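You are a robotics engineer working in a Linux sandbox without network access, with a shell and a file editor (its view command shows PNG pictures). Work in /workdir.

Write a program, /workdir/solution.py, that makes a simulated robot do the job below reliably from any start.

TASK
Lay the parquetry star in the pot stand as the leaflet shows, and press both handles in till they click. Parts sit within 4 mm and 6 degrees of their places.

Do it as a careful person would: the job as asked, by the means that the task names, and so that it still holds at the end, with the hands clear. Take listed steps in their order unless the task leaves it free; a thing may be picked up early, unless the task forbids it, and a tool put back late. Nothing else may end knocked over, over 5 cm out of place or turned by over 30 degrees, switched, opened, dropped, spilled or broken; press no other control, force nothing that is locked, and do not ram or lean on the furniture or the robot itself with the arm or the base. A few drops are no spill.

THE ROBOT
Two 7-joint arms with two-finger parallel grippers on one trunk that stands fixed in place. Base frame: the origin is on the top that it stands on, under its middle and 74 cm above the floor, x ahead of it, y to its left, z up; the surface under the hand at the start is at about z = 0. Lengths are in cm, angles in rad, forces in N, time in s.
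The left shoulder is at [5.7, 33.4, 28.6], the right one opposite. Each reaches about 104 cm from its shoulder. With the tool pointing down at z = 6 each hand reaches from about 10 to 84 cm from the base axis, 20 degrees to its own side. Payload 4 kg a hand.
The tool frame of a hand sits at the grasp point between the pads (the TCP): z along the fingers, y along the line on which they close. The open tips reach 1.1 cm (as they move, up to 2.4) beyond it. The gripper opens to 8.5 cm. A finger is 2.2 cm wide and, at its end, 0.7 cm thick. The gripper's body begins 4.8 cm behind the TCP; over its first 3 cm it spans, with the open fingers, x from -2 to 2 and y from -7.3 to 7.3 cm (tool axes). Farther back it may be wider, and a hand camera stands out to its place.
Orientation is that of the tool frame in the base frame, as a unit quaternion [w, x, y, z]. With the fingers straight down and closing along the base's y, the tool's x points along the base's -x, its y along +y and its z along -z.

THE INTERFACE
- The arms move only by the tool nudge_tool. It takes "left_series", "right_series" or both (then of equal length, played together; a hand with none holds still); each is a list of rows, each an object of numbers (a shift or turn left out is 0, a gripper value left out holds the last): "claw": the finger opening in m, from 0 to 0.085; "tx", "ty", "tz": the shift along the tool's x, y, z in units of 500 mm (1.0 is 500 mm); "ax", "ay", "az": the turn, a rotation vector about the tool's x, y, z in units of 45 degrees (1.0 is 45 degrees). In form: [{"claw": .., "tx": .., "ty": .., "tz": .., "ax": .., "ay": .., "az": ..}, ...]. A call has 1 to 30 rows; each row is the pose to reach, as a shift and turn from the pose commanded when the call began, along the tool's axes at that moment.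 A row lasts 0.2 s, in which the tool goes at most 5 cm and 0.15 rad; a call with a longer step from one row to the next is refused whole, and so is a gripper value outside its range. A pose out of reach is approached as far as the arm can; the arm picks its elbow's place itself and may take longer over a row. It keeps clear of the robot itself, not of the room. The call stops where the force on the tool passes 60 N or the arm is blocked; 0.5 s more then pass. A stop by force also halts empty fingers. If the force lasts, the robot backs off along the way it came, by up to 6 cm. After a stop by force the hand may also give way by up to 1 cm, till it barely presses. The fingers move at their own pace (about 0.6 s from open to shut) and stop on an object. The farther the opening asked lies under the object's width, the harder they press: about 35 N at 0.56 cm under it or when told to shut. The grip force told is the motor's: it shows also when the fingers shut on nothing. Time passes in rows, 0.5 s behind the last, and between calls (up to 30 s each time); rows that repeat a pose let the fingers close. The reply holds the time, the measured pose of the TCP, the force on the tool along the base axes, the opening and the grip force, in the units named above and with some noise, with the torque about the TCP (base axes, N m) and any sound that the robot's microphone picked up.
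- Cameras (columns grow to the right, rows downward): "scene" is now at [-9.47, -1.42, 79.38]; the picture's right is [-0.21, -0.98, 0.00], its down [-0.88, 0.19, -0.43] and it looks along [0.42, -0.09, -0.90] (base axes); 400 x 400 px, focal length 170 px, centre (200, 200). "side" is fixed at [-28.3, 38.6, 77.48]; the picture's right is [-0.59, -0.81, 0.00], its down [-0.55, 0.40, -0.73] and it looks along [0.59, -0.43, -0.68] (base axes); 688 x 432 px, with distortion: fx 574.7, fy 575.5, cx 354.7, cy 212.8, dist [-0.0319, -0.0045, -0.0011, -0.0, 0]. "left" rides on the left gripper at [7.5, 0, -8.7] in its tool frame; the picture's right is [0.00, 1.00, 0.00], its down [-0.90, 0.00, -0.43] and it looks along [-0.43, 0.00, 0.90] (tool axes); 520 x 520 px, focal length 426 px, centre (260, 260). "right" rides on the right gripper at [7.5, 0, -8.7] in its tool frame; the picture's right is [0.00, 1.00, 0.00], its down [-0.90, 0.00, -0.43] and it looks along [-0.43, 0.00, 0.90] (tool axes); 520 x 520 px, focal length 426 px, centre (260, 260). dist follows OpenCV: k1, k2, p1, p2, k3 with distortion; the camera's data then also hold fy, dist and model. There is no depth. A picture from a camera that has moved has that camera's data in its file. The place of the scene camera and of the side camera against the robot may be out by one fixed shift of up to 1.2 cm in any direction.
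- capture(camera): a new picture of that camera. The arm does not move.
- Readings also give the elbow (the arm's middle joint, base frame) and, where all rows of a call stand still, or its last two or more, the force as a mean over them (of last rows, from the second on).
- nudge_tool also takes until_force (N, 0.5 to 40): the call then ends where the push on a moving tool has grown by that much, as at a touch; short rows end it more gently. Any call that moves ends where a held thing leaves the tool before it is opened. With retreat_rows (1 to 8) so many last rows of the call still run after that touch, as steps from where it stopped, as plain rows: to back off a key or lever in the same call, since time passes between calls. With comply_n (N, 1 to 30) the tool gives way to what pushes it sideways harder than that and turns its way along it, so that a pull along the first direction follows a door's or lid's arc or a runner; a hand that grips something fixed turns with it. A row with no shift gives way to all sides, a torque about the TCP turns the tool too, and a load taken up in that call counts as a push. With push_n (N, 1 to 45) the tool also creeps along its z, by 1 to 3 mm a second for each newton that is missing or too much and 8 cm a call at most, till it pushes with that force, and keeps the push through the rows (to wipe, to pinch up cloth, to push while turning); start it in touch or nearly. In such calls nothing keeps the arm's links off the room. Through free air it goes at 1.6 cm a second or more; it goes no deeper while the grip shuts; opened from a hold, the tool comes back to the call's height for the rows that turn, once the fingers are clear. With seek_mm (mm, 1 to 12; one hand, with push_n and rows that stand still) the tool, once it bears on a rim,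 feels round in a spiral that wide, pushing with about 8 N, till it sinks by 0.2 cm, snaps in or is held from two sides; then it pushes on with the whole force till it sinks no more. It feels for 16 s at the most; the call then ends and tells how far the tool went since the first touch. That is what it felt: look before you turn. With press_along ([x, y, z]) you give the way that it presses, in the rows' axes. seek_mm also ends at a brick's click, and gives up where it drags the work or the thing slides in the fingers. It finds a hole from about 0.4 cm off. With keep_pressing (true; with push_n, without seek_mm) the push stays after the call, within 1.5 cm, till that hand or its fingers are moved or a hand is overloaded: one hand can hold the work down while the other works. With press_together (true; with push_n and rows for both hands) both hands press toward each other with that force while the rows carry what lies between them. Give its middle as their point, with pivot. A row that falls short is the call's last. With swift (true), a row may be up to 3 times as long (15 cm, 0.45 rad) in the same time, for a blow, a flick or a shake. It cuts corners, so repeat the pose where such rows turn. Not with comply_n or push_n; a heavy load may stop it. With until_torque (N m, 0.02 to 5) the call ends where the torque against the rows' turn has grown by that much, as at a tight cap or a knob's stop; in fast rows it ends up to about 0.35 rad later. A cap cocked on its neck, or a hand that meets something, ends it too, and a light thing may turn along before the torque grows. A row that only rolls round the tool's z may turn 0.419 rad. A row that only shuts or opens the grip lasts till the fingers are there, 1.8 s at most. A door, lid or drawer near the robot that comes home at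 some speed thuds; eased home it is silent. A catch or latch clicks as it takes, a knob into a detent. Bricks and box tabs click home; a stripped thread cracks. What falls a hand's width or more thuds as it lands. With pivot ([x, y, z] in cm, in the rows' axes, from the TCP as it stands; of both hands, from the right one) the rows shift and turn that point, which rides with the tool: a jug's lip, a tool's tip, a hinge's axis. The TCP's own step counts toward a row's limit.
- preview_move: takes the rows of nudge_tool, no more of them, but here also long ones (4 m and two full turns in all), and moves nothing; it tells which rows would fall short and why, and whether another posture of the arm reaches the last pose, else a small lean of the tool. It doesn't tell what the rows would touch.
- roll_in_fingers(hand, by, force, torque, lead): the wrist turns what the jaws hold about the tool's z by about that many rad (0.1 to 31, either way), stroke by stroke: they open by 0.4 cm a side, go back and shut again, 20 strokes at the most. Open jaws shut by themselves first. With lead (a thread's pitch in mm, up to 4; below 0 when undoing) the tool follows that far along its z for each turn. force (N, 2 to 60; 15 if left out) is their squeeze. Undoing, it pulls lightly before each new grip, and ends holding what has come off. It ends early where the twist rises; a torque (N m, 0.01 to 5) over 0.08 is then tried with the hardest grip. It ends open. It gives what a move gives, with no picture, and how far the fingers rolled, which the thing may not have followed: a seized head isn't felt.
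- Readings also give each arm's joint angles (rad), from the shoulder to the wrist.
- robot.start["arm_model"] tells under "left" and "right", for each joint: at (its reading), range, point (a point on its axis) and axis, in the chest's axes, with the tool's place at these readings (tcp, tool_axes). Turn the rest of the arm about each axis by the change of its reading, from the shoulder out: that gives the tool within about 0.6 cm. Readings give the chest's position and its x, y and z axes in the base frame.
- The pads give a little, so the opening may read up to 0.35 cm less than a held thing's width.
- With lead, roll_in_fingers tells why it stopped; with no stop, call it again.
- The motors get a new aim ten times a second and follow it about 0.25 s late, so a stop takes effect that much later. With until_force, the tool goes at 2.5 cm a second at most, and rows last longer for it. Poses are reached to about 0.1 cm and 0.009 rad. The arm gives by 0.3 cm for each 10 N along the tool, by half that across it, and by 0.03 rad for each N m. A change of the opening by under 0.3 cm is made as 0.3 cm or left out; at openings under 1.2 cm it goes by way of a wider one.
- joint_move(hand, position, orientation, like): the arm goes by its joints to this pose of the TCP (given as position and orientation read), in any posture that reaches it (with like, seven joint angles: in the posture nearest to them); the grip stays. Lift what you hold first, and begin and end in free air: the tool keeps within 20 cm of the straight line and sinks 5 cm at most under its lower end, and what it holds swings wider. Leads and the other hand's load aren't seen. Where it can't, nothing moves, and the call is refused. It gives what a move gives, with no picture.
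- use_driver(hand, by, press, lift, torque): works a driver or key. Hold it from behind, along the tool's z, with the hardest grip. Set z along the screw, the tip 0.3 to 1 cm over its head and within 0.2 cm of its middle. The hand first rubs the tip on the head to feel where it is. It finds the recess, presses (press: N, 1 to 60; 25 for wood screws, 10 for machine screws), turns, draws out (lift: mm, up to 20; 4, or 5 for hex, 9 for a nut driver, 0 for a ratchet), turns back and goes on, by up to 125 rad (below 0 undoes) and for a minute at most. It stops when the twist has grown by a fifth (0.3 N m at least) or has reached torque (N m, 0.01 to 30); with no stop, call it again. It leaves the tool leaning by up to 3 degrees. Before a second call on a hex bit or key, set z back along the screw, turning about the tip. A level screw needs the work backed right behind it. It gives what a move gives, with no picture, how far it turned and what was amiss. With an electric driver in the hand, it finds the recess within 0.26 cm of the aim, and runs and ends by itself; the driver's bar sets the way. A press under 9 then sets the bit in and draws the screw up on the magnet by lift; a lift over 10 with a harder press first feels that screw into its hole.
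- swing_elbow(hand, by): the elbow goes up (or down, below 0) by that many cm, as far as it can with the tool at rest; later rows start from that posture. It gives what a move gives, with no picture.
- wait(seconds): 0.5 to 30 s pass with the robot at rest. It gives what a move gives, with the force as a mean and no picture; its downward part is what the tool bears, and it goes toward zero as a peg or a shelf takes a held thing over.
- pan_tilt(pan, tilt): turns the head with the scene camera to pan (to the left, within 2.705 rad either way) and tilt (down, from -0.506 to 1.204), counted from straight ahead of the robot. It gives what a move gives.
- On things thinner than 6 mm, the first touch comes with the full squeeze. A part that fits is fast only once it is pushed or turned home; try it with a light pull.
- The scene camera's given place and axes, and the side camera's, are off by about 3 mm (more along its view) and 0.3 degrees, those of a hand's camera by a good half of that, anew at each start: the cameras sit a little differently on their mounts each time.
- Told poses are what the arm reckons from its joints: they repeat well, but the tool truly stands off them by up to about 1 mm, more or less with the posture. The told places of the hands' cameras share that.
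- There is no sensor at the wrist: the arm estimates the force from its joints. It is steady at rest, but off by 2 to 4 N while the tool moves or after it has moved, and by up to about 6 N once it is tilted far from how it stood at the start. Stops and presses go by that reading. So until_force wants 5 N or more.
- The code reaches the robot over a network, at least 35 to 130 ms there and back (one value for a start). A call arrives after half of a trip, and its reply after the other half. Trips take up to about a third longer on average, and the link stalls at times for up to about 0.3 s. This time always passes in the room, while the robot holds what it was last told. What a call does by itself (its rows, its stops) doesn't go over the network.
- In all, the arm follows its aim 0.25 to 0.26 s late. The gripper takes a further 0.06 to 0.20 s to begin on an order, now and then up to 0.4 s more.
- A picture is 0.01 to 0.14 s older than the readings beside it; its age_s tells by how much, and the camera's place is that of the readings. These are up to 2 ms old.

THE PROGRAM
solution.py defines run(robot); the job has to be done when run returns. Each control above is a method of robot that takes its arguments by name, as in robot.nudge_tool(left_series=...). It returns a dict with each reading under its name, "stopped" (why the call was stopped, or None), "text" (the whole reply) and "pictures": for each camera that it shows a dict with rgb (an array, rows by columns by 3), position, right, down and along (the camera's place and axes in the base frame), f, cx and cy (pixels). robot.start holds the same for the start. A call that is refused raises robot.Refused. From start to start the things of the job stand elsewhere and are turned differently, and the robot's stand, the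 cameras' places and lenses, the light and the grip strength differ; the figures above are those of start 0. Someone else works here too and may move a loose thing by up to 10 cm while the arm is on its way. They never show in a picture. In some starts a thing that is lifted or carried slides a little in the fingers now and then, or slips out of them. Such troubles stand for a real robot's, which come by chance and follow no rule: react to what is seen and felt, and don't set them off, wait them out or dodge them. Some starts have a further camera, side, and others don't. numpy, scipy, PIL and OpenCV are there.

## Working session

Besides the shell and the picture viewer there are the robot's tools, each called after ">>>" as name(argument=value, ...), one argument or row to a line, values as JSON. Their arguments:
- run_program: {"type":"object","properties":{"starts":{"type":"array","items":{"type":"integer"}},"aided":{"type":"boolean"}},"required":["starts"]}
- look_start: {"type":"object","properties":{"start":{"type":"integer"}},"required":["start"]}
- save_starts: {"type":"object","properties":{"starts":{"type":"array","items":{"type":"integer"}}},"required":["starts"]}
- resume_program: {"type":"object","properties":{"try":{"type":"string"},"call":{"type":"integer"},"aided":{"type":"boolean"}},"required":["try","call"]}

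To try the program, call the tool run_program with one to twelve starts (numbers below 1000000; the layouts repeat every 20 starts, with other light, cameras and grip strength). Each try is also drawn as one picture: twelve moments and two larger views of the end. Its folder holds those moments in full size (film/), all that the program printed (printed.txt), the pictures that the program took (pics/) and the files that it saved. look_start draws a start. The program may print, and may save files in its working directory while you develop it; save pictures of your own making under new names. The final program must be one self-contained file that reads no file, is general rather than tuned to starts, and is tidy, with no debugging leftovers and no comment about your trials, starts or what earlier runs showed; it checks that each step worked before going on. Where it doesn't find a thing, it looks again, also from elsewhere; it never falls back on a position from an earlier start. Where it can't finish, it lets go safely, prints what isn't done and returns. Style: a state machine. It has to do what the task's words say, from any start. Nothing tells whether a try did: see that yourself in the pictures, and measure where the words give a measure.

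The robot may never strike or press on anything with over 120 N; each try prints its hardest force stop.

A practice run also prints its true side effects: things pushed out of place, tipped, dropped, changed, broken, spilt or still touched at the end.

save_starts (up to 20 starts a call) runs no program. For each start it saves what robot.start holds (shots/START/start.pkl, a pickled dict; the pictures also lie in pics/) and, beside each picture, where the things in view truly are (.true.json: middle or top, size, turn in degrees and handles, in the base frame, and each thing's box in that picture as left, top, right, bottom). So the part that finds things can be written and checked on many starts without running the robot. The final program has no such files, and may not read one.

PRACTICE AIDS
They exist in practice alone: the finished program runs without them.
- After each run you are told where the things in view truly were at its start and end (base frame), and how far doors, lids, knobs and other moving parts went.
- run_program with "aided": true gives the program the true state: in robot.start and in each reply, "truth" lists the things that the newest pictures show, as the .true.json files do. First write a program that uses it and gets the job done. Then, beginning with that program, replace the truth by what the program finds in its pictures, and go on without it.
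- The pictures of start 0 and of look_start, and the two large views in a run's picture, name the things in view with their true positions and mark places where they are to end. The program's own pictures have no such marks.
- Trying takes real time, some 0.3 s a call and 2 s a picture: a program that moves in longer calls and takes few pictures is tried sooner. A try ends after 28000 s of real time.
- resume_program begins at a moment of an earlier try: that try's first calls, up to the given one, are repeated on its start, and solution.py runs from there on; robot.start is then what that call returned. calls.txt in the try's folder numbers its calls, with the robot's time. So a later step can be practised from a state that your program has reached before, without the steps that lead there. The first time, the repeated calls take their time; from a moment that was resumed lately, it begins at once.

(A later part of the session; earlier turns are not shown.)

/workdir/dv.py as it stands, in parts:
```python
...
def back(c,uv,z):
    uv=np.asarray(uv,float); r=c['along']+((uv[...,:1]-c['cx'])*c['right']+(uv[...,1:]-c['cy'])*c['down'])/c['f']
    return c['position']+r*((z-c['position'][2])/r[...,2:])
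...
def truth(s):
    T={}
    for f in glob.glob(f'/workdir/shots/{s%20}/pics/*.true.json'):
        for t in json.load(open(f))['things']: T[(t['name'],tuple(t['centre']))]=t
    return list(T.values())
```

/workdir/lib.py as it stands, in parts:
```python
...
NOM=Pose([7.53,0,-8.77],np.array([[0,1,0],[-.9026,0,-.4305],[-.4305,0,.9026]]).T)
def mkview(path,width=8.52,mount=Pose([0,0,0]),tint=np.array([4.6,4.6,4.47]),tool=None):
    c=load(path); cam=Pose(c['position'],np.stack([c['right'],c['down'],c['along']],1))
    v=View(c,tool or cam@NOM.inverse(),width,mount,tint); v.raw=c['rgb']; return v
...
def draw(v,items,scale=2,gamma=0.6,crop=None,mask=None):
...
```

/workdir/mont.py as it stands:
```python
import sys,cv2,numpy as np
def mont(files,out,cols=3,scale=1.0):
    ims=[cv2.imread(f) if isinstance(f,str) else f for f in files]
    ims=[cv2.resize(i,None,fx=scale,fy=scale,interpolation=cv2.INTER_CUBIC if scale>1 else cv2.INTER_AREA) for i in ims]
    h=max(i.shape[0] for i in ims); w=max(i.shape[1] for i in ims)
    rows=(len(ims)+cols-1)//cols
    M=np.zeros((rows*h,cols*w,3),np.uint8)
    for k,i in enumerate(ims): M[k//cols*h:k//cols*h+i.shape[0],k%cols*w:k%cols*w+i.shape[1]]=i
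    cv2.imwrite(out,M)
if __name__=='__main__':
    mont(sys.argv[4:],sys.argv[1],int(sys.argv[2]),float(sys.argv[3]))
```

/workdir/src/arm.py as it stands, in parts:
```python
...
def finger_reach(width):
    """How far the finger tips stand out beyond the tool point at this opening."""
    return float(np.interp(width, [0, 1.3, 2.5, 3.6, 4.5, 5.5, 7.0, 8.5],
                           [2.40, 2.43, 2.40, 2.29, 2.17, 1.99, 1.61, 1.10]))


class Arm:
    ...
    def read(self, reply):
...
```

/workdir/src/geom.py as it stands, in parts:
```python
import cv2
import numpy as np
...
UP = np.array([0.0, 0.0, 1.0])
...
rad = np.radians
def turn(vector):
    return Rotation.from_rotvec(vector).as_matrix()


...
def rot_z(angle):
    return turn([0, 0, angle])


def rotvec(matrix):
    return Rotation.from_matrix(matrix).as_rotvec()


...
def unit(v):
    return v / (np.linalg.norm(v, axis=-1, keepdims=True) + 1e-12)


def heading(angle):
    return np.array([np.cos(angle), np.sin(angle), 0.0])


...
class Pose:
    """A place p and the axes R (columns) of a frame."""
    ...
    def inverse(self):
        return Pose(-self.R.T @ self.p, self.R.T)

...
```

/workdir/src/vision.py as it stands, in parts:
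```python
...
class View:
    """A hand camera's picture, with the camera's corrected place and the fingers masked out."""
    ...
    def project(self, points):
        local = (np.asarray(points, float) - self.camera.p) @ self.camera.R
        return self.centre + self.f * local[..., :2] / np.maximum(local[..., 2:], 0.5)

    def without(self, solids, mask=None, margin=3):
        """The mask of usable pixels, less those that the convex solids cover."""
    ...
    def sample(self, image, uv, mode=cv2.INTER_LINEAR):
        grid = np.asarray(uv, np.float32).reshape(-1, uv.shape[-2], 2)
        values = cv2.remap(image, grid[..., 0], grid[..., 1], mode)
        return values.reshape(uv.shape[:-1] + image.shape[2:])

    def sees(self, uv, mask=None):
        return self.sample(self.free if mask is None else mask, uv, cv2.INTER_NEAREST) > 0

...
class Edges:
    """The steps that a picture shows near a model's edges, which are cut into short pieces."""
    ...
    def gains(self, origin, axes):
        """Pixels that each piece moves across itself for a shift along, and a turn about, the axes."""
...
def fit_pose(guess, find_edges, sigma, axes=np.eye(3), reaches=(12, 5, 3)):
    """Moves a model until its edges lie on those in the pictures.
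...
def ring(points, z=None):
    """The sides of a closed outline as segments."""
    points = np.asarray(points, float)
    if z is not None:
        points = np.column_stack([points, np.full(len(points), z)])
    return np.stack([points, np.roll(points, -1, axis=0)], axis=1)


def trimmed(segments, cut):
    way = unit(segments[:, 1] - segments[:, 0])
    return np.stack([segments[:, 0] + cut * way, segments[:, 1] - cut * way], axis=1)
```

View /workdir/v/a.png

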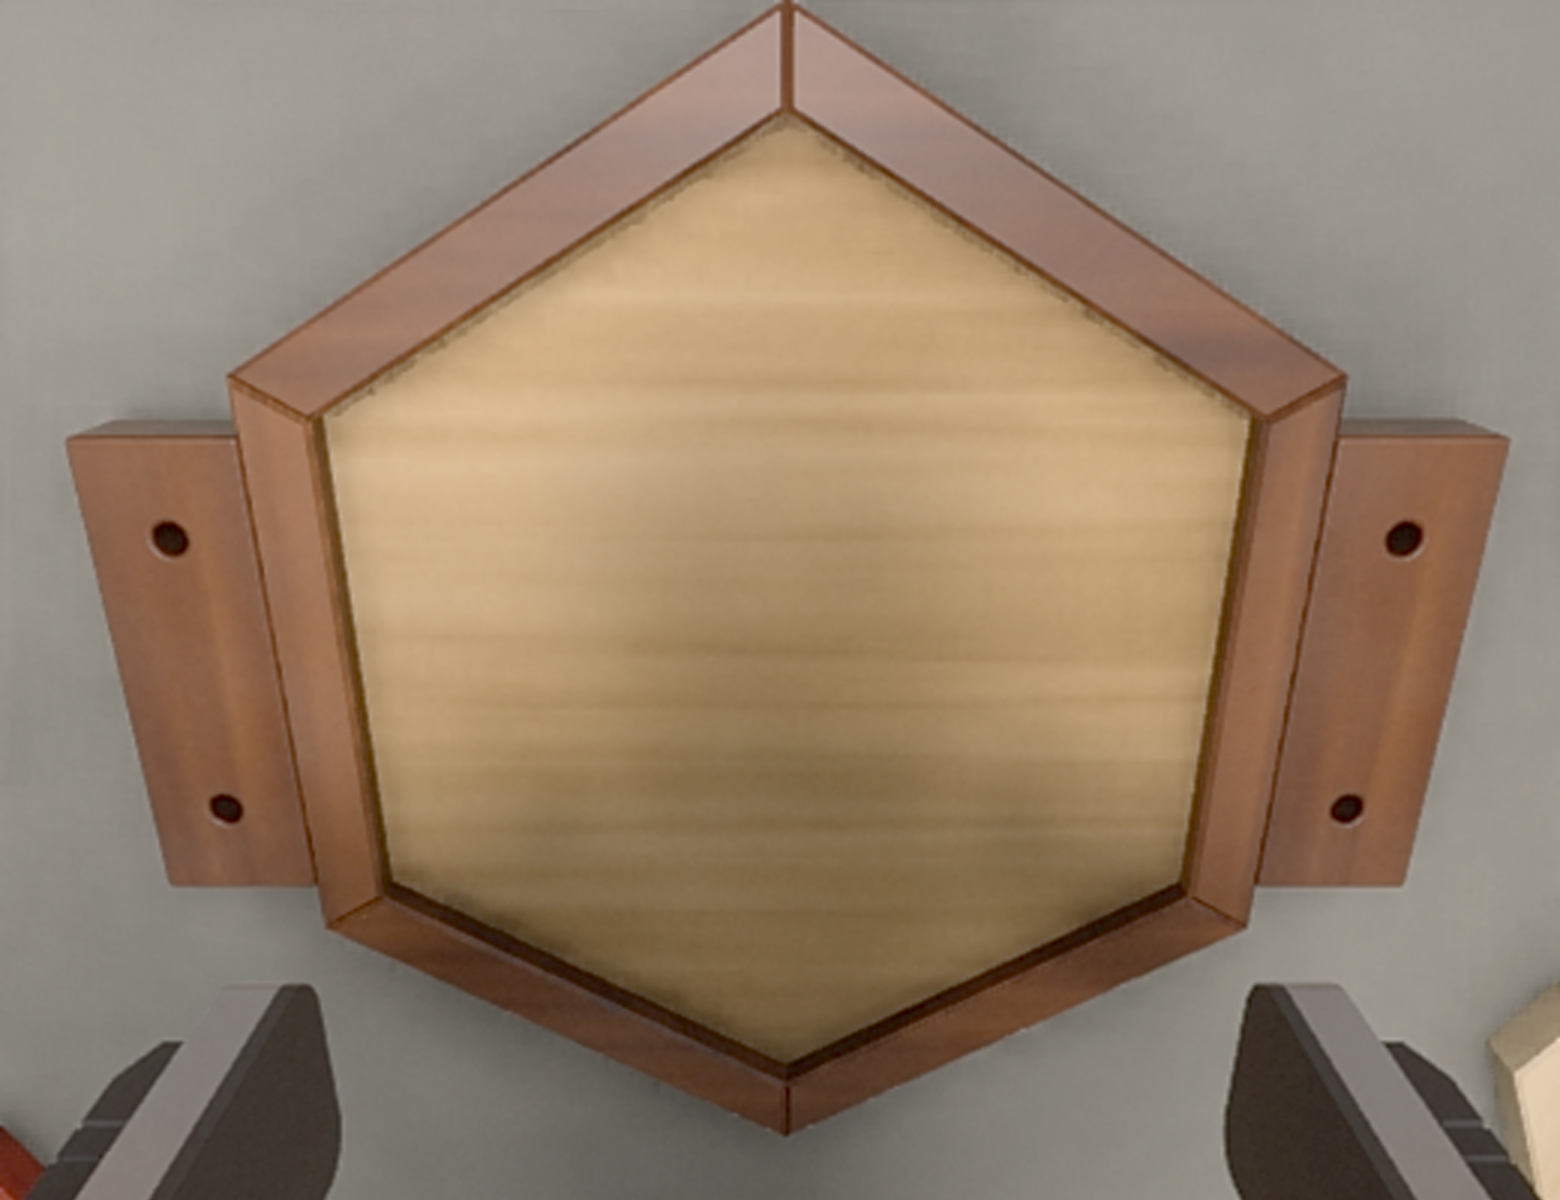

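```bash
cd /workdir && cat > cal.py <<'EOF'
from lib import *
import warnings; warnings.simplefilter('ignore')
np.set_printoptions(precision=3,suppress=True,linewidth=170)
def prism_edges(outline, top, bottom, bevel, eye):
    sides = ring(outline, top)
    along = unit(sides[:, 1] - sides[:, 0])
    edges = []
    for side, out in zip(sides, np.cross(along, UP)):
        sight = eye - side.mean(axis=0)
        facing = sight @ out / max(sight[2], 1e-3)
        if facing > 0.12:
            edges += [side - bevel / 2 * (out + UP), side + (bottom - top) * UP]
        elif facing > 0:
            edges.append(side + (bottom - top) * UP)
        else:
            edges.append(side - bevel * (UP if facing > -1 else out))
    return np.array(edges)
def finger_edges(width):
    tip, half = finger_reach(width), width / 2
    edges = []
    for s in (-1, 1):
        inner, rubber, outer = s * half, s * (half + 0.142), s * (half + 0.654)
        edges += [[(1.1, outer, tip - 3.5), (1.1, outer, tip - 0.45)],
                  [(1.1, rubber, tip - 3.5), (1.1, rubber, tip - 0.45)],
                  [(1.1, rubber + 0.06 * s, tip - 3.75), (1.1, outer - 0.04 * s, tip - 3.75)],
                  [(-1.1, inner, tip - 3.55), (-1.1, inner, tip - 0.6)],
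                  [(0.6, inner, tip), (-0.5, inner, tip)]]
    return np.array(edges)
def mount_of(paths):
    V=[mkview(p) for p in paths]; v=V[0]
    F=Pose(NOM.p)
    def find(p,r): 
        out=[]
        for v in V:
            e=Edges(v,v.tool@p,finger_edges(8.52)-NOM.p,r,v.whole); e.point=v.tool.inverse()(e.point)
            w=View.__new__(View); w.__dict__.update(v.__dict__); w.camera=v.tool.inverse()@v.camera; e.view=w; out.append(e)
        return out
    f=fit_pose(F,find,[.17]*3+[.002]*3,np.eye(3),(18,6,3))
    return F@f.pose.inverse(),f
def calibrate(model,P,items,free,prior,its=6,mask=None):
    """items: list of [views,pose]; model(P,eye)->segments"""
    for it in range(its):
        A=[];b=[];n=len(free);N=n+6*len(items)
        for k,(views,pose) in enumerate(items):
            for v in views:
                eye=pose.inverse()(v.camera.p); S=model(P,eye)
                e=Edges(v,pose,S,3,getattr(v,'m',None))
                if not len(e.point): continue
                loc=pose.inverse()(e.point); a,c=S[e.source,0],S[e.source,1]
                t=(np.sum((loc-a)*(c-a),1)/np.sum((c-a)**2,1))[:,None]
                J=np.zeros((len(t),N))
                for j,name in enumerate(free):
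                    Q=dict(P);Q[name]+=1e-4;S2=model(Q,eye)
                    if S2.shape!=S.shape: continue
                    J[:,j]=np.sum((v.project(pose(S2[e.source,0]*(1-t)+S2[e.source,1]*t))-v.project(e.point))*e.normal,1)/1e-4
                J[:,n+6*k:n+6*k+6]=e.gains(pose.p,np.eye(3))
                blur=max(0.7,2-0.4*it); L=e.weight*np.exp(-.5*(e.place/blur)**2); w=L.sum(1)/(L.sum(1)+.12); r=(L*e.place).sum(1)/(L.sum(1)+1e-9)
                A.append(J*np.sqrt(w)[:,None]);b.append(r*np.sqrt(w))
        A=np.vstack(A);b=np.concatenate(b)
        H=A.T@A+np.diag(np.r_[np.ones(n)/.3**2,np.tile(1/np.array(prior)**2,len(items))]); x=np.linalg.solve(H,A.T@b)
        for j,name in enumerate(free): P[name]+=x[j]
        for k,itm in enumerate(items):
            d=x[n+6*k:n+6*k+6]; itm[1]=Pose(itm[1].p+d[:3],turn(d[3:])@itm[1].R)
    print({k:round(float(P[k]),3) for k in free},'rms',b.std(),len(b)); print('sd',np.sqrt(np.diag(np.linalg.inv(H)))[:n]*.5)
EOF
cat > t5.py <<'EOF'
from cal import *
def hexagon(ap): return np.array([heading(rad(60*k))[:2]*ap/np.cos(rad(30)) for k in range(6)])
def model(P,eye):
    E=[trimmed(prism_edges(hexagon(P['Ao']),0,P['zb'],P['c'],eye),.3),trimmed(prism_edges(hexagon(P['Ai'])[::-1],0,P['zf'],P['c'],eye),.3)]
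    o=E[0]; E[0]=o[np.abs(o[:,0,1]-o[:,1,1])>1]
    for s in (-1,1):
        t=trimmed(prism_edges(s*np.array([(P['tx'],8.5),(P['tx'],P['ty']),(-P['tx'],P['ty']),(-P['tx'],8.5)]),P['tz'],P['zb'],0.03,eye),.15)
        E.append(t[np.abs(t[:,:,1]).mean(1)>9])
        for x in(-1,1): E.append(ring([np.array([x*P['hx'],s*P['hy']])+P['hr']*heading(k*np.pi/4)[:2] for k in range(8)],P['tz']))
    return np.vstack(E)
P=dict(Ao=8.47,Ai=7.33,zf=-.65,zb=-1.7,c=.07,tx=4.0,ty=11.15,tz=-.2,hx=2.4,hy=9.83,hr=.29)
if __name__=='__main__':
  items=[]
  R='runs/003_start0/pics/'
  m,f=mount_of([R+k+'_right' for k in('002','004','007','013','015')]); print(m.p,rotvec(m.R),f.match)
  V=[mkview(R+k+'_right',mount=m) for k in('002','004','007','009')]
  items=[[V,Pose([32,-5,2.6])]]
  calibrate(model,P,items,list(P),[1,1,1,1e-4,1e-4,.1],10); print(items[0][1].p,items[0][1].yaw)
  for v in V:
    f=fit_pose(Pose([32,-5,2.6]),lambda p,r:[Edges(v,p,model(P,p.inverse()(v.camera.p)),r)],[.5,.5,.3,.005,.005,.05]); print(f.pose.p,rotvec(f.pose.R),f.match,f.spread)
  v=V[1]; f=fit_pose(Pose([32,-5,2.6]),lambda p,r:[Edges(v,p,model(P,p.inverse()(v.camera.p)),r)],[.5,.5,.3,.005,.005,.05]); pose=f.pose
  cv2.imwrite('v/a.png',draw(v,[(pose(model(P,pose.inverse()(v.camera.p))),(0,255,0))],3)[:1200])
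EOF
python t5.py
```

```text
[ 0.025 -0.023  0.131] [0.001 0.001 0.   ] 0.9821679780488216
{'Ao': 8.476, 'Ai': 7.362, 'zf': -0.621, 'zb': -1.591, 'c': -0.082, 'tx': 3.989, 'ty': 11.134, 'tz': 0.125, 'hx': 2.404, 'hy': 9.8, 'hr': 0.306} rms 0.469319497765158 399
sd [0.005 0.004 0.013 0.019 0.01  0.005 0.004 0.009 0.004 0.004 0.003]
[32.074 -4.962  2.464] 0.0011755315838196897
[32.091 -4.986  2.487] [-0.     0.001  0.003] 0.9462316669100084 [0.011 0.013 0.026 0.004 0.004 0.002]
[32.086 -4.959  2.48 ] [-0.001 -0.001  0.002] 0.9455697866061208 [0.006 0.009 0.01  0.002 0.002 0.001]
[32.036 -4.94   2.509] [-0.     0.008  0.003] 0.9292467380030173 [0.013 0.007 0.045 0.004 0.003 0.001]
[32.025 -4.922  2.405] [ 0.002 -0.001  0.006] 0.9819692207505474 [0.049 0.034 0.083 0.004 0.005 0.004]
```

View /workdir/v/a.png

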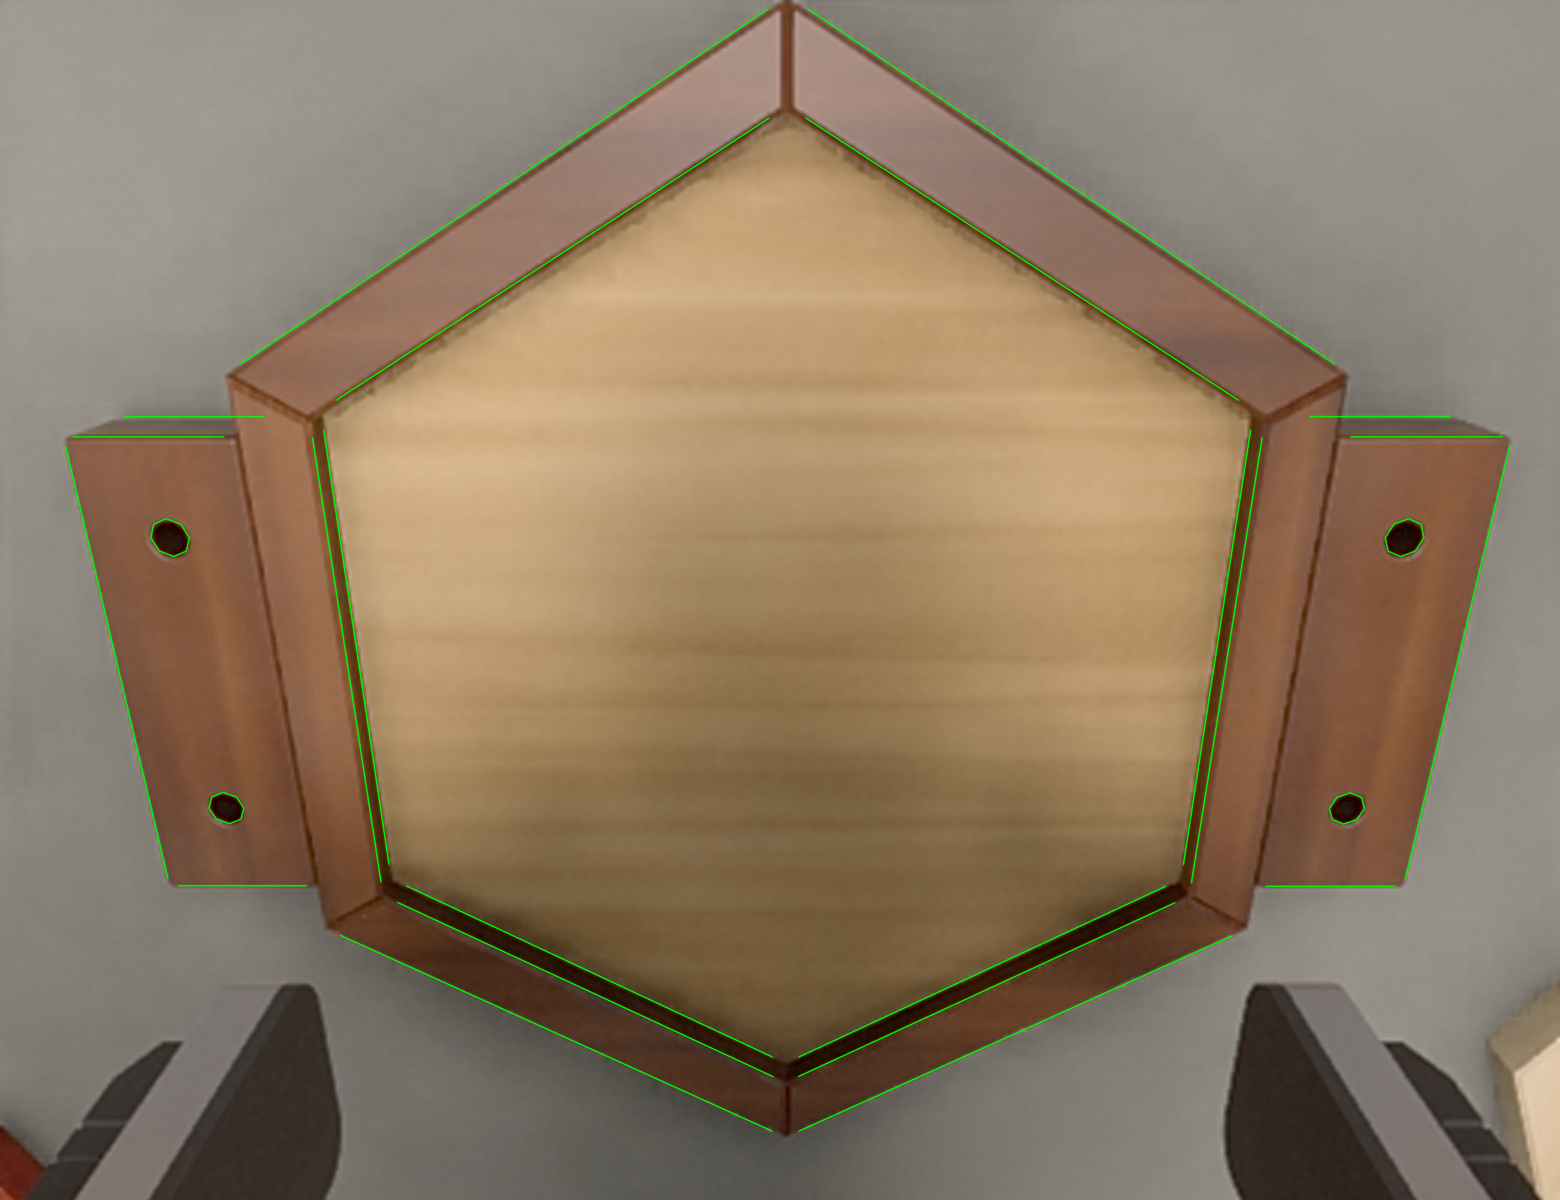

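```bash
cd /workdir && python mont.py v/a.png 4 0.75 runs/003_start0/pics/{043,071}_right.png runs/005_start16/pics/{031,033,036,038,040,042,046,053,060,062}_right.png
```

```text
(no output)
```

View /workdir/v/a.png

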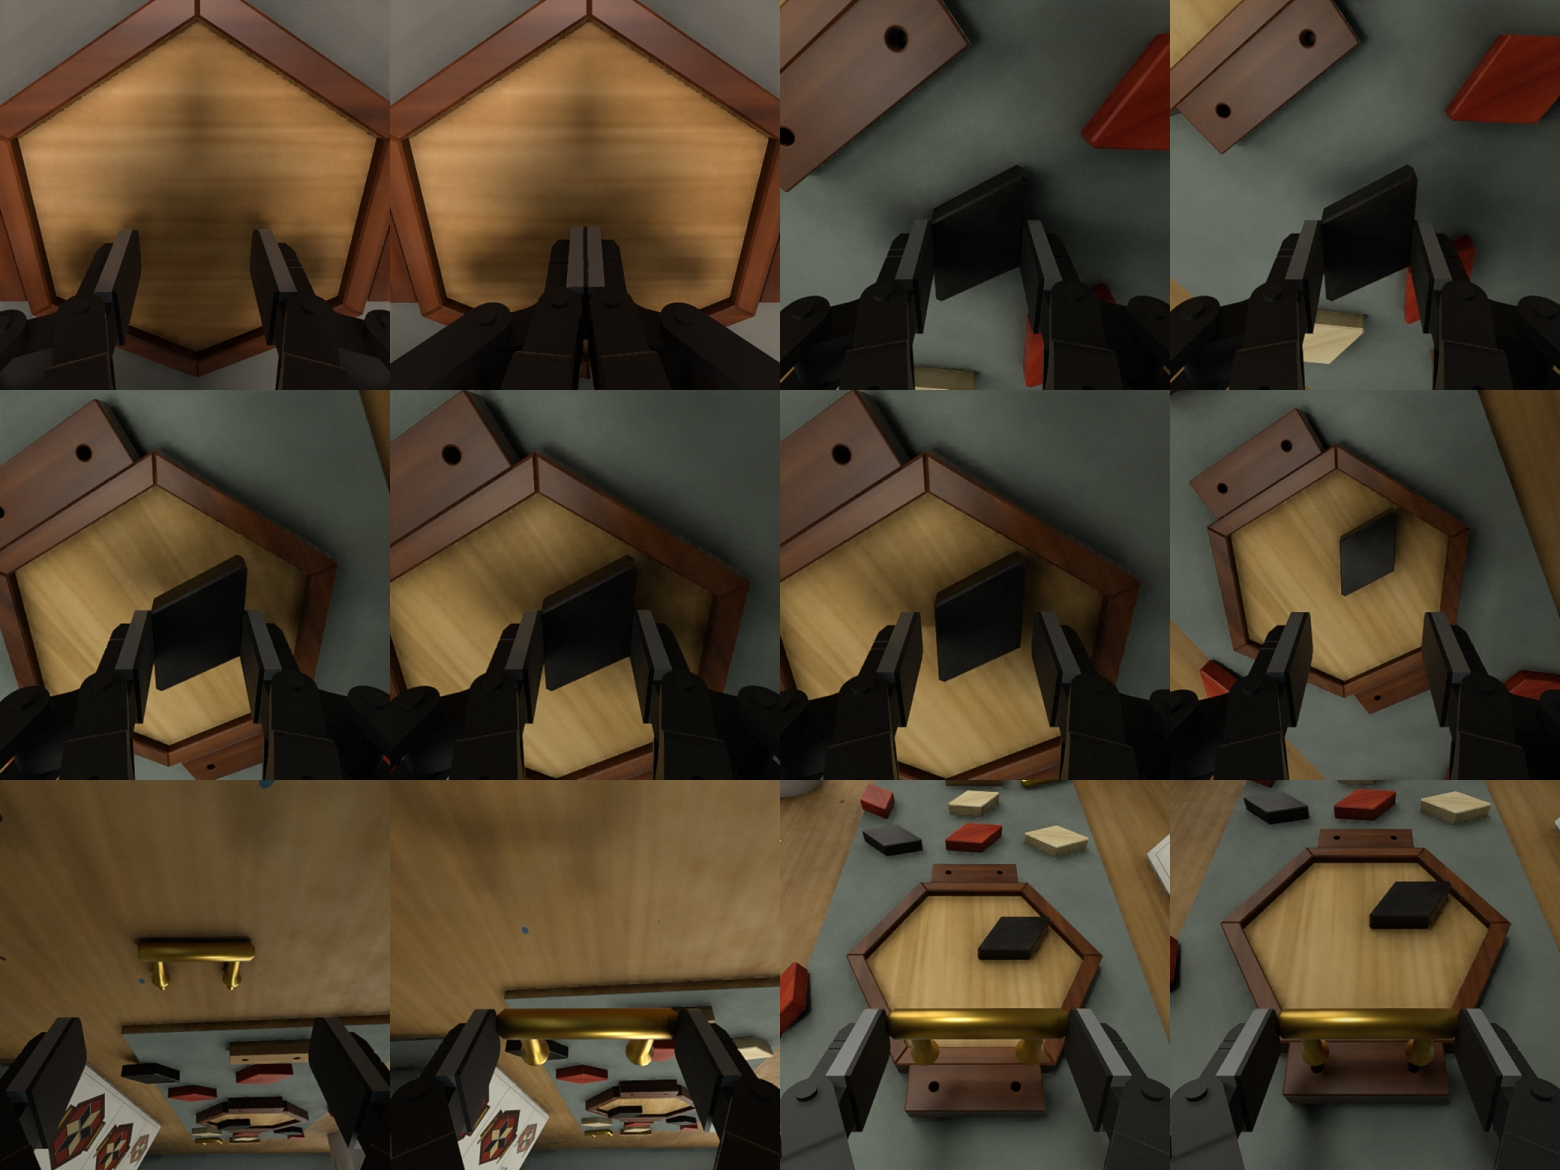

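```bash
cd /workdir && cat > t6.py <<'EOF'
exec(open('t5.py').read().split("if __name__")[0])
P.update(c=.06,tz=0,hy=9.8,hr=.305,Ao=8.48)
items=[]
def add(R,names,m,guess,widths=None):
    for i,k in enumerate(names):
        v=mkview(R+k,mount=m,width=widths[i] if widths else 8.52)
        f=fit_pose(guess,lambda p,r:[Edges(v,p,model(P,p.inverse()(v.camera.p)),r)],[.3,.3,.2,.005,.005,.02]); 
        print(R[5:-6],k,f.pose.p-guess.p,rotvec(f.pose.R),round(f.match,2),round(f.shown,2))
        if f.match>.7 and f.shown>.25: items.append([[v],f.pose])
R='runs/003_start0/pics/'
m,f=mount_of([R+k+'_right' for k in('002','004','007','013','015')])
add(R,[k+'_right' for k in('002','004','007','022','043','071')],m,Pose([32,-5,2.6]),[8.52]*4+[4.6,0])
st=[t for t in truth(16) if t['name']=='pot stand'][0]['centre']
R='runs/005_start16/pics/'
m,f=mount_of([R+k+'_right' for k in('028','046','000')]); print(m.p,f.match)
add(R,[k+'_right' for k in('036','038','042','053','060','062')],m,Pose(st[:2]+[2.6]),[3.57,3.57,5,7,7,7])
for s in (101,104,106,109,112,114,117,119):
    st=[t for t in truth(s) if t['name']=='pot stand'][0]['centre']; R=f'runs/007_start{s}/pics/'
    for h in('left','right'):
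        F=sorted(glob.glob(R+f'*_{h}.png'))[1:]; m,f=mount_of(F)
        add(R,[F[1 if h=='left' else 0][len(R):]],m,Pose(st[:2]+[2.6]))
calibrate(model,P,items,['Ao','Ai','zf','zb','tz','hy','hr','c','tx'],[1,1,1,.003,.003,.1],10)
EOF
python t6.py
```

```text
003_start0 002_right [ 0.12   0.019 -0.037] [-0.001  0.005  0.003] 0.95 1.0
003_start0 004_right [ 0.115  0.037 -0.027] [-0.001  0.004  0.003] 0.96 1.0
003_start0 007_right [ 0.076  0.056 -0.093] [-0.005  0.005  0.002] 0.96 0.44
003_start0 022_right [ 0.05   0.034 -0.118] [-0.001 -0.01   0.003] 0.96 0.53
003_start0 043_right [ 0.057  0.028 -0.121] [-0.001 -0.01   0.003] 0.94 0.46
003_start0 071_right [ 0.031  0.041 -0.122] [-0.003 -0.006  0.004] 0.91 0.4
[-0.293 -0.096  0.099] 0.702961227864013
005_start16 036_right [-0.046 -0.059 -0.08 ] [-0.007 -0.01   0.002] 0.86 0.57
005_start16 038_right [ 0.008 -0.108 -0.042] [ 0.004 -0.004  0.002] 0.8 0.43
005_start16 042_right [ 0.01  -0.102 -0.028] [-0.    -0.004 -0.001] 0.91 0.83
005_start16 053_right [ 0.067  0.084 -0.14 ] [-0.001  0.    -0.009] 0.81 0.95
005_start16 060_right [-0.02  -0.061 -0.084] [-0.001  0.003  0.001] 0.93 0.95
005_start16 062_right [-0.019 -0.097 -0.039] [-0.     0.002  0.001] 0.85 0.97
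007_start101 015_left.png [-0.072 -0.053 -0.159] [ 0.001 -0.    -0.002] 0.92 0.84
007_start101 020_right.png [ 0.014  0.042 -0.139] [0.001 0.    0.003] 0.92 0.83
007_start104 015_left.png [ 0.042 -0.119 -0.014] [-0.001 -0.001  0.001] 0.86 0.51
007_start104 020_right.png [-0.075  0.105 -0.022] [-0.001 -0.     0.   ] 0.95 0.94
007_start106 016_left.png [-0.028  0.228 -0.052] [0.    0.    0.001] 0.77 0.18
007_start106 021_right.png [-0.142  0.167 -0.068] [0.    0.001 0.   ] 0.93 1.0
007_start109 015_left.png [ 0.062 -0.069 -0.03 ] [-0.001 -0.    -0.001] 0.94 0.96
007_start109 020_right.png [ 0.006  0.047 -0.056] [ 0.001  0.    -0.002] 0.89 0.5
007_start112 015_left.png [-0.126 -0.029 -0.07 ] [-0.001 -0.001 -0.003] 0.88 0.74
007_start112 020_right.png [-0.206  0.109 -0.231] [ 0.001 -0.001  0.009] 0.9 0.67
007_start114 015_left.png [-0.087 -0.034 -0.02 ] [-0.001  0.    -0.   ] 0.88 0.5
007_start114 020_right.png [ 0.051 -0.007 -0.079] [-0.    -0.001 -0.004] 0.95 0.95
007_start117 015_left.png [-0.001  0.052 -0.162] [ 0.     0.001 -0.005] 0.95 0.85
007_start117 020_right.png [ 0.001  0.138 -0.142] [ 0.001 -0.    -0.003] 0.94 0.84
007_start119 015_left.png [-0.047  0.042 -0.151] [ 0.     0.    -0.001] 0.93 0.82
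007_start119 020_right.png [ 0.046  0.132 -0.202] [ 0.003 -0.     0.   ] 0.92 0.81
{'Ao': 8.461, 'Ai': 7.31, 'zf': -0.591, 'zb': -1.699, 'tz': 0.064, 'hy': 9.809, 'hr': 0.307, 'c': -0.036, 'tx': 3.965} rms 0.36565857071444785 2470
sd [0.003 0.002 0.004 0.016 0.005 0.003 0.002 0.005 0.003]
```

```bash
cd /workdir && cat >> src/vision.py <<'EOF'


def prism_edges(outline, bottom, bevel, eye):
    """The edges that show from `eye` on a prism whose top lies at z = 0, left of its outline."""
    sides = ring(outline, 0.0)
    edges = []
    for side, out in zip(sides, np.cross(unit(sides[:, 1] - sides[:, 0]), UP)):
        sight = eye - side.mean(axis=0)
        facing = sight @ out / max(sight[2], 1e-3)
        if facing > 0 and bottom is not None:
            edges.append(side + bottom * UP)
        if facing > 0.12 or bottom is None:
            edges.append(side - bevel / 2 * (out + UP))
        elif facing <= 0:
            edges.append(side - bevel * (UP if facing > -1 else out))
    return np.array(edges)


def fit_model(guess, views, edges, sigma, axes=np.eye(3), reaches=(12, 5, 3), hiding=()):
    """fit_pose for a model given as edges(eye), in views in which some solids may hide it."""
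    masks = [view.without(hiding) for view in views]
    return fit_pose(guess, lambda pose, reach: [Edges(view, pose, edges(pose.inverse()(view.camera.p)), reach, mask)
                                                for view, mask in zip(views, masks)], sigma, axes, reaches)


class Grid:
    """Square cells over a part of the table; rows run along x, columns along y."""

    def __init__(self, low, high, cell):
        self.low, self.cell = np.array(low[:2], float), cell
        self.xy = np.stack(np.meshgrid(np.arange(low[0], high[0], cell), np.arange(low[1], high[1], cell),
                                       indexing="ij"), axis=-1)
        self.shape = self.xy.shape[:2]

    def index(self, points):
        cells = np.round((np.asarray(points)[..., :2] - self.low) / self.cell).astype(int)
        return np.clip(cells[..., 0], 0, self.shape[0] - 1), np.clip(cells[..., 1], 0, self.shape[1] - 1)

    def cover(self, outline):
        """Which cells lie inside the outline."""
        corners = (np.asarray(outline)[:, 1::-1] - self.low[::-1]) / self.cell
        return cv2.fillPoly(np.zeros(self.shape, np.uint8), [np.round(corners * 16).astype(np.int32)], 1, shift=4) > 0

    def from_above(self, view, z):
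        """The view's colours on the level z, and which cells it sees."""
        uv = view.project(np.dstack([self.xy, np.full(self.shape, z)]))
        return view.sample(view.rgb, uv), view.sees(uv)

    def mosaic(self, views, z, measure):
        """The mean over the views of measure(tones); 0 where none sees."""
        total, count = np.zeros(self.shape), np.zeros(self.shape)
        for view in views:
            rgb, seen = self.from_above(view, z)
            total += seen * measure(view.tones(rgb))
            count += seen
        return (total / np.maximum(count, 1)).astype(np.float32)

    def search(self, image, inside, around, yaws):
        """For each cell the best contrast between the outlines `inside` and what else `around` covers, and its yaw."""
        half = self.cell * np.ceil(np.linalg.norm(around, axis=1).max() / self.cell)
        patch = Grid((-half, -half), (half + self.cell / 2,) * 2, self.cell)
        scores = []
        for yaw in yaws:
            R = rot_z(yaw)[:2, :2]
            core = np.any([patch.cover(outline @ R.T) for outline in inside], axis=0)
            rest = patch.cover(around @ R.T) & ~core
            kernel = (core / core.sum() - rest / rest.sum()).astype(np.float32)
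            scores.append(cv2.filter2D(image, -1, kernel, borderType=cv2.BORDER_CONSTANT))
        return np.max(scores, axis=0), np.asarray(yaws)[np.argmax(scores, axis=0)]

    def peaks(self, score, yaw, z, floor, apart):
        """Poses at the score's local maxima over `floor`, the best first."""
        top = (score >= ndimage.maximum_filter(score, 2 * int(apart / self.cell) + 1)) & (score > floor)
        cells = sorted(zip(*np.nonzero(top)), key=lambda cell: -score[cell])
        return [Pose([*self.xy[cell], z], rot_z(yaw[cell])) for cell in cells]
EOF
cat > src/parts.py <<'EOF'


# ---------------------------------------------------------------- the things of the job

def rectangle(x0, x1, y0, y1):
    return np.array([(x0, y0), (x1, y0), (x1, y1), (x0, y1)], float)


def polygon(radius, corners):
    return np.array([radius * heading(2 * np.pi * k / corners)[:2] for k in range(corners)])


def prism(outline, bottom, top=0.0):
    return np.vstack([ring(outline, z)[:, 0] for z in (bottom, top)])


TABLE = Grid((4, -76), (70, 78), 0.4)
BOARD, BOARD_TOP = rectangle(-13.5, 13.5, -35, 35), 0.9
HOLDERS, HOLDER_TOP = [rectangle(-4, 4, y - 1.25, y + 1.25) for y in (-31.2, 31.2)], 2.3
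LEAFLET = np.array([(x, y, z) for x, z in ((0, 0), (19.3, 0), (19.3, 26.5)) for y in (-21, 21)])

STAND_TOP, STAND_DEPTH, STAND_HEIGHT = 2.6, 0.68, 1.7
RIM_INSIDE, RIM_OUTSIDE = polygon(8.44, 6), polygon(9.78, 6)
TABS = [s * rectangle(-3.98, 3.98, 8.47, 11.15) for s in (1, -1)]
HOLE_LINE, PEG_SPACING = 9.81, 4.8

TILE, TILE_WIDTH, TILE_THICKNESS = polygon(1, 4) * [3.52, 2.03], 3.52, 1.3


def finger_edges(width):
    tip, edges = finger_reach(width), []
    for s in (-1, 1):
        inner, rubber, outer = s * (width / 2 + np.array([0, 0.142, 0.654]))
        edges += [[(1.1, outer, tip - 3.5), (1.1, outer, tip - 0.45)],
                  [(1.1, rubber, tip - 3.5), (1.1, rubber, tip - 0.45)],
                  [(1.1, rubber + 0.06 * s, tip - 3.75), (1.1, outer - 0.04 * s, tip - 3.75)],
                  [(-1.1, inner, tip - 3.55), (-1.1, inner, tip - 0.6)],
                  [(0.6, inner, tip), (-0.5, inner, tip)]]
    return np.array(edges)


def camera_mount(views):
    """How a hand camera sits off its told place, from the fingers in the mean of its pictures."""
    view = copy.copy(views[0])
    view.rgb, view.free = np.mean([v.rgb for v in views], axis=0), view.whole
    told = Pose(view.camera.p, view.tool.R)
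    edges = (told.inverse() @ view.tool)(finger_edges(view.width))
    fit = fit_model(told, [view], lambda eye: edges, [0.17] * 3 + [0.002] * 3, told.R, (20, 6, 3))
    return view.tool.inverse() @ told @ fit.pose.inverse() @ view.tool, fit.match


def board_tint(views):
    """A camera's colour for the grey board, which is the cooler of the two colours near the robot."""
    tops = [TABLE.from_above(view, BOARD_TOP) for view in views]
    log = np.log(np.vstack([rgb[seen & (TABLE.xy[..., 0] < 40)] for rgb, seen in tops]) + 4)
    warm = np.clip((log[:, 0] - log[:, 2] + 1) * 80, 0, 255).astype(np.uint8)
    cool = warm < np.median(warm[warm >= np.percentile(warm, 50)]) - 30
    return np.median(log[cool], axis=0)


def warmth(tones):
    """1 on wood, 0 on the grey board and on paper."""
    return np.clip((tones[..., 1] + tones[..., 2] - 0.15) / 0.25, 0, 1)


def find_board(views):
    score, yaw = TABLE.search(TABLE.mosaic(views, BOARD_TOP, lambda t: 0.5 - warmth(t)), [BOARD],
                              BOARD + 2 * np.sign(BOARD), rad(np.arange(-20, 21, 2)))
    for guess in TABLE.peaks(score, yaw, BOARD_TOP, 0.3, 30)[:1]:
        return fit_model(guess, views, lambda eye: ring(BOARD, 0.0), [0.5, 0.5, 0, 0, 0, 0.02]).pose
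    return None


def find_leaflet(views, board):
    """The middle of the leaflet's lower edge, with x pointing to its back."""
    paper = TABLE.mosaic(views, 0.0, lambda t: (t[..., 0] > -0.3) * (1 - warmth(t)))
    paper[TABLE.cover(board(ring(BOARD + 0.5 * np.sign(BOARD), 0.0)[:, 0]))] = 0
    score, yaw = TABLE.search(paper, [rectangle(0, 2.4, -21, 21)], rectangle(-2.4, 2.4, -24, 24),
                              board.yaw + rad(np.arange(-30, 31, 1.5)))
    edges = LEAFLET[[(0, 1), (0, 4), (1, 5)],]
    for guess in TABLE.peaks(score, yaw, 0.0, 0.35, 30)[:1]:
        return fit_model(guess, views, lambda eye: edges, [0.4, 0.7, 0, 0, 0, 0.02]).pose
    return None


def stand_edges(eye):
    outer = prism_edges(RIM_OUTSIDE, -STAND_HEIGHT, 0.03, eye)
    edges = [trimmed(outer[np.abs(outer[:, 0, 1] - outer[:, 1, 1]) > 1], 0.3),
             trimmed(prism_edges(RIM_INSIDE[::-1], -STAND_DEPTH, 0.03, eye), 0.3)]
    for tab in TABS:
        sides = prism_edges(tab, -STAND_HEIGHT, 0.03, eye)
        edges.append(trimmed(sides[np.abs(sides[:, :, 1]).mean(axis=1) > 9], 0.15))
    edges += [ring(polygon(0.32, 6) + (x * PEG_SPACING / 2, y * HOLE_LINE), 0.0) for x in (-1, 1) for y in (-1, 1)]
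    return np.vstack(edges)


def fit_stand(guess, views, hiding=(), slack=0.25):
    fit = fit_model(guess, views, stand_edges, [slack, slack, 0.12, 0.002, 0.002, slack / 8],
                    reaches=(6 + 40 * slack, 5, 3), hiding=hiding)
    fit.pose = Pose(fit.pose.p, rot_z(fit.pose.yaw))
    return fit


def find_stand(views, yaw=0.0):
    """The stand's fit, with its x axis the nearer of the two ways to `yaw`."""
    score, yaws = TABLE.search(TABLE.mosaic(views, STAND_TOP, warmth), [RIM_OUTSIDE, *TABS], polygon(13, 16),
                               yaw + rad(np.arange(-90, 90, 4)))
    fits = [fit_stand(guess, views, slack=0.5) for guess in TABLE.peaks(score, yaws, STAND_TOP, 0.2, 6)[:3]]
    return max((fit for fit in fits if fit.match > 0.55), key=lambda fit: fit.match, default=None)


def tile_edges(eye):
    return trimmed(prism_edges(TILE, -TILE_THICKNESS, 0.1, eye), 0.3)


def tile_top_edges(eye):
    return trimmed(prism_edges(TILE, None, 0.1, eye), 0.3)


def tile_tones(pose, views, hiding=()):
    """The tones of a tile's top face in each of the views that see enough of it."""
    spots = pose([a * np.append(TILE[0], 0) + b * np.append(TILE[1], 0)
                  for a in np.linspace(-0.7, 0.7, 9) for b in np.linspace(-0.7, 0.7, 9) if abs(a) + abs(b) < 0.75])
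    tones = []
    for view in views:
        uv = view.project(spots)
        seen = view.sees(uv, view.without(hiding))
        if seen.mean() > 0.4:
            tones.append(np.median(view.tones(view.sample(view.rgb, uv)[seen]), axis=0))
    return np.array(tones)


def tile_colour(pose, views, hiding=()):
    tones = tile_tones(pose, views, hiding)
    if len(tones) == 0:
        return None
    bright, red, yellow = np.median(tones, axis=0)
    if red > 0.4 and red > 1.6 * yellow:
        return "red"
    if yellow < 0.09 and red < 0.25 and bright < 0.35:
        return "black"
    if bright > -0.1 and red + yellow < 0.5:
        return "cream"
    return None


def tile_guesses(view, z=2.0):
    """Places where the view shows four edges in the shape of a tile."""
    sight = view.camera.R[:, 2]
    middle = view.camera.p + sight * (z - view.camera.p[2]) / sight[2]
    half = 0.7 * np.linalg.norm(middle - view.camera.p)
    grid = Grid(middle - half, middle + half, 0.15)
    rgb, seen = grid.from_above(view, z)
    seen = cv2.erode(seen.astype(np.uint8), np.ones((3, 3)))[..., None]
    log = np.log(rgb + 20)
    dx, dy = (cv2.Sobel(log, -1, *order, scale=1 / 8) * seen for order in ((0, 1), (1, 0)))
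    angles, lines = rad(np.arange(0, 180, 7.5)), []
    for angle in angles:
        c, s = np.cos(angle), np.sin(angle)
        ends = np.round(16 * (10 + 10 * np.array([[s, c], [-s, -c]]))).astype(int).tolist()
        kernel = cv2.line(np.zeros((21, 21), np.uint8), *ends, 255, 1, cv2.LINE_AA, 4).astype(np.float32)
        slope = cv2.filter2D(c * dy - s * dx, -1, kernel / kernel.sum())
        size = np.mean(slope ** 2, axis=-1)
        lines.append(cv2.dilate(size / (size + 0.035 ** 2), np.ones((3, 3))))
    scores = []
    for k, angle in enumerate(angles):
        sides = []
        for turned in (-4, 4):
            way = heading(angle - rad(7.5 * turned))[:2] * np.linalg.norm(TILE[0] - TILE[1]) / 2
            for shift in (way, -way):
                sides.append(np.roll(lines[(k + turned) % len(lines)], np.round(shift / grid.cell).astype(int), (0, 1)))
        scores.append((np.mean(sides, axis=0) + np.min(sides, axis=0)) / 2)
    return grid.peaks(np.max(scores, axis=0), angles[np.argmax(scores, axis=0)], z, 0.3, 1.2)


def fit_tile(guess, views, slack=0.3, edges=tile_edges, hiding=()):
    return fit_model(guess, views, edges, [slack, slack, 1.5 * slack, 0.6 * slack, 0.6 * slack, 0.3 * slack],
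                     hiding=hiding)
EOF
sed -i 's/^import cv2$/import copy\n\nimport cv2/' src/geom.py
cat >> lib.py <<'EOF'
import warnings,time; warnings.simplefilter('ignore')
np.set_printoptions(precision=2,suppress=True,linewidth=170)
def survey_views(R):
    out=[]
    for h in('left','right'):
        F=sorted(glob.glob(R+f'/pics/*_{h}.png'))[1:]; V=[mkview(f) for f in F]
        m,q=camera_mount(V); t=board_tint(V); out+=[mkview(f,mount=m,tint=t) for f in F]
    return out
EOF
cat > t7.py <<'EOF'
from lib import *
for s in (101,104,106,109,112,114,117,119):
    t0=time.time(); V=survey_views(f'runs/007_start{s}'); T=truth(s); g=lambda n:[t for t in T if n in t['name']]
    b=find_board(V); l=find_leaflet(V,b); f=find_stand(V); st=g('stand')[0]['centre']; L=g('leaflet')[0]
    print(s,V[0].tint,V[-1].tint,'board',b.p-st,round(b.yaw,3),'leaf',l([9.65,0,0])[:2]-L['centre'][:2],round(np.degrees(l.yaw)-L['yaw']-90,1),'stand',f.pose.p-st,round(f.match,2),round(time.time()-t0,1))
EOF
python t7.py
```

```text
101 [4.55 4.54 4.4 ] [4.62 4.62 4.5 ] board [ 0.   -0.06 -0.9 ] 0.002 leaf [0.17 0.13] 0.5 stand [-0.02 -0.    0.73] 0.87 1.2
104 [4.52 4.56 4.45] [4.55 4.59 4.47] board [-0.04 -0.03 -0.9 ] -0.002 leaf [0.1  0.05] -0.5 stand [-0.04  0.02  0.89] 0.9 1.1
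106 [4.49 4.57 4.53] [4.47 4.43 4.31] board [-0.1  0.2 -0.9] -0.001 leaf [-0.02  0.08] -0.1 stand [-0.14  0.18  0.69] 0.87 1.0Traceback (most recent call last):
  File "/workdir/t7.py", line 4, in <module>
    b=find_board(V); l=find_leaflet(V,b); f=find_stand(V); st=g('stand')[0]['centre']; L=g('leaflet')[0]
                                                                                         ~~~~~~~~~~~~^^^
IndexError: list index out of range
```

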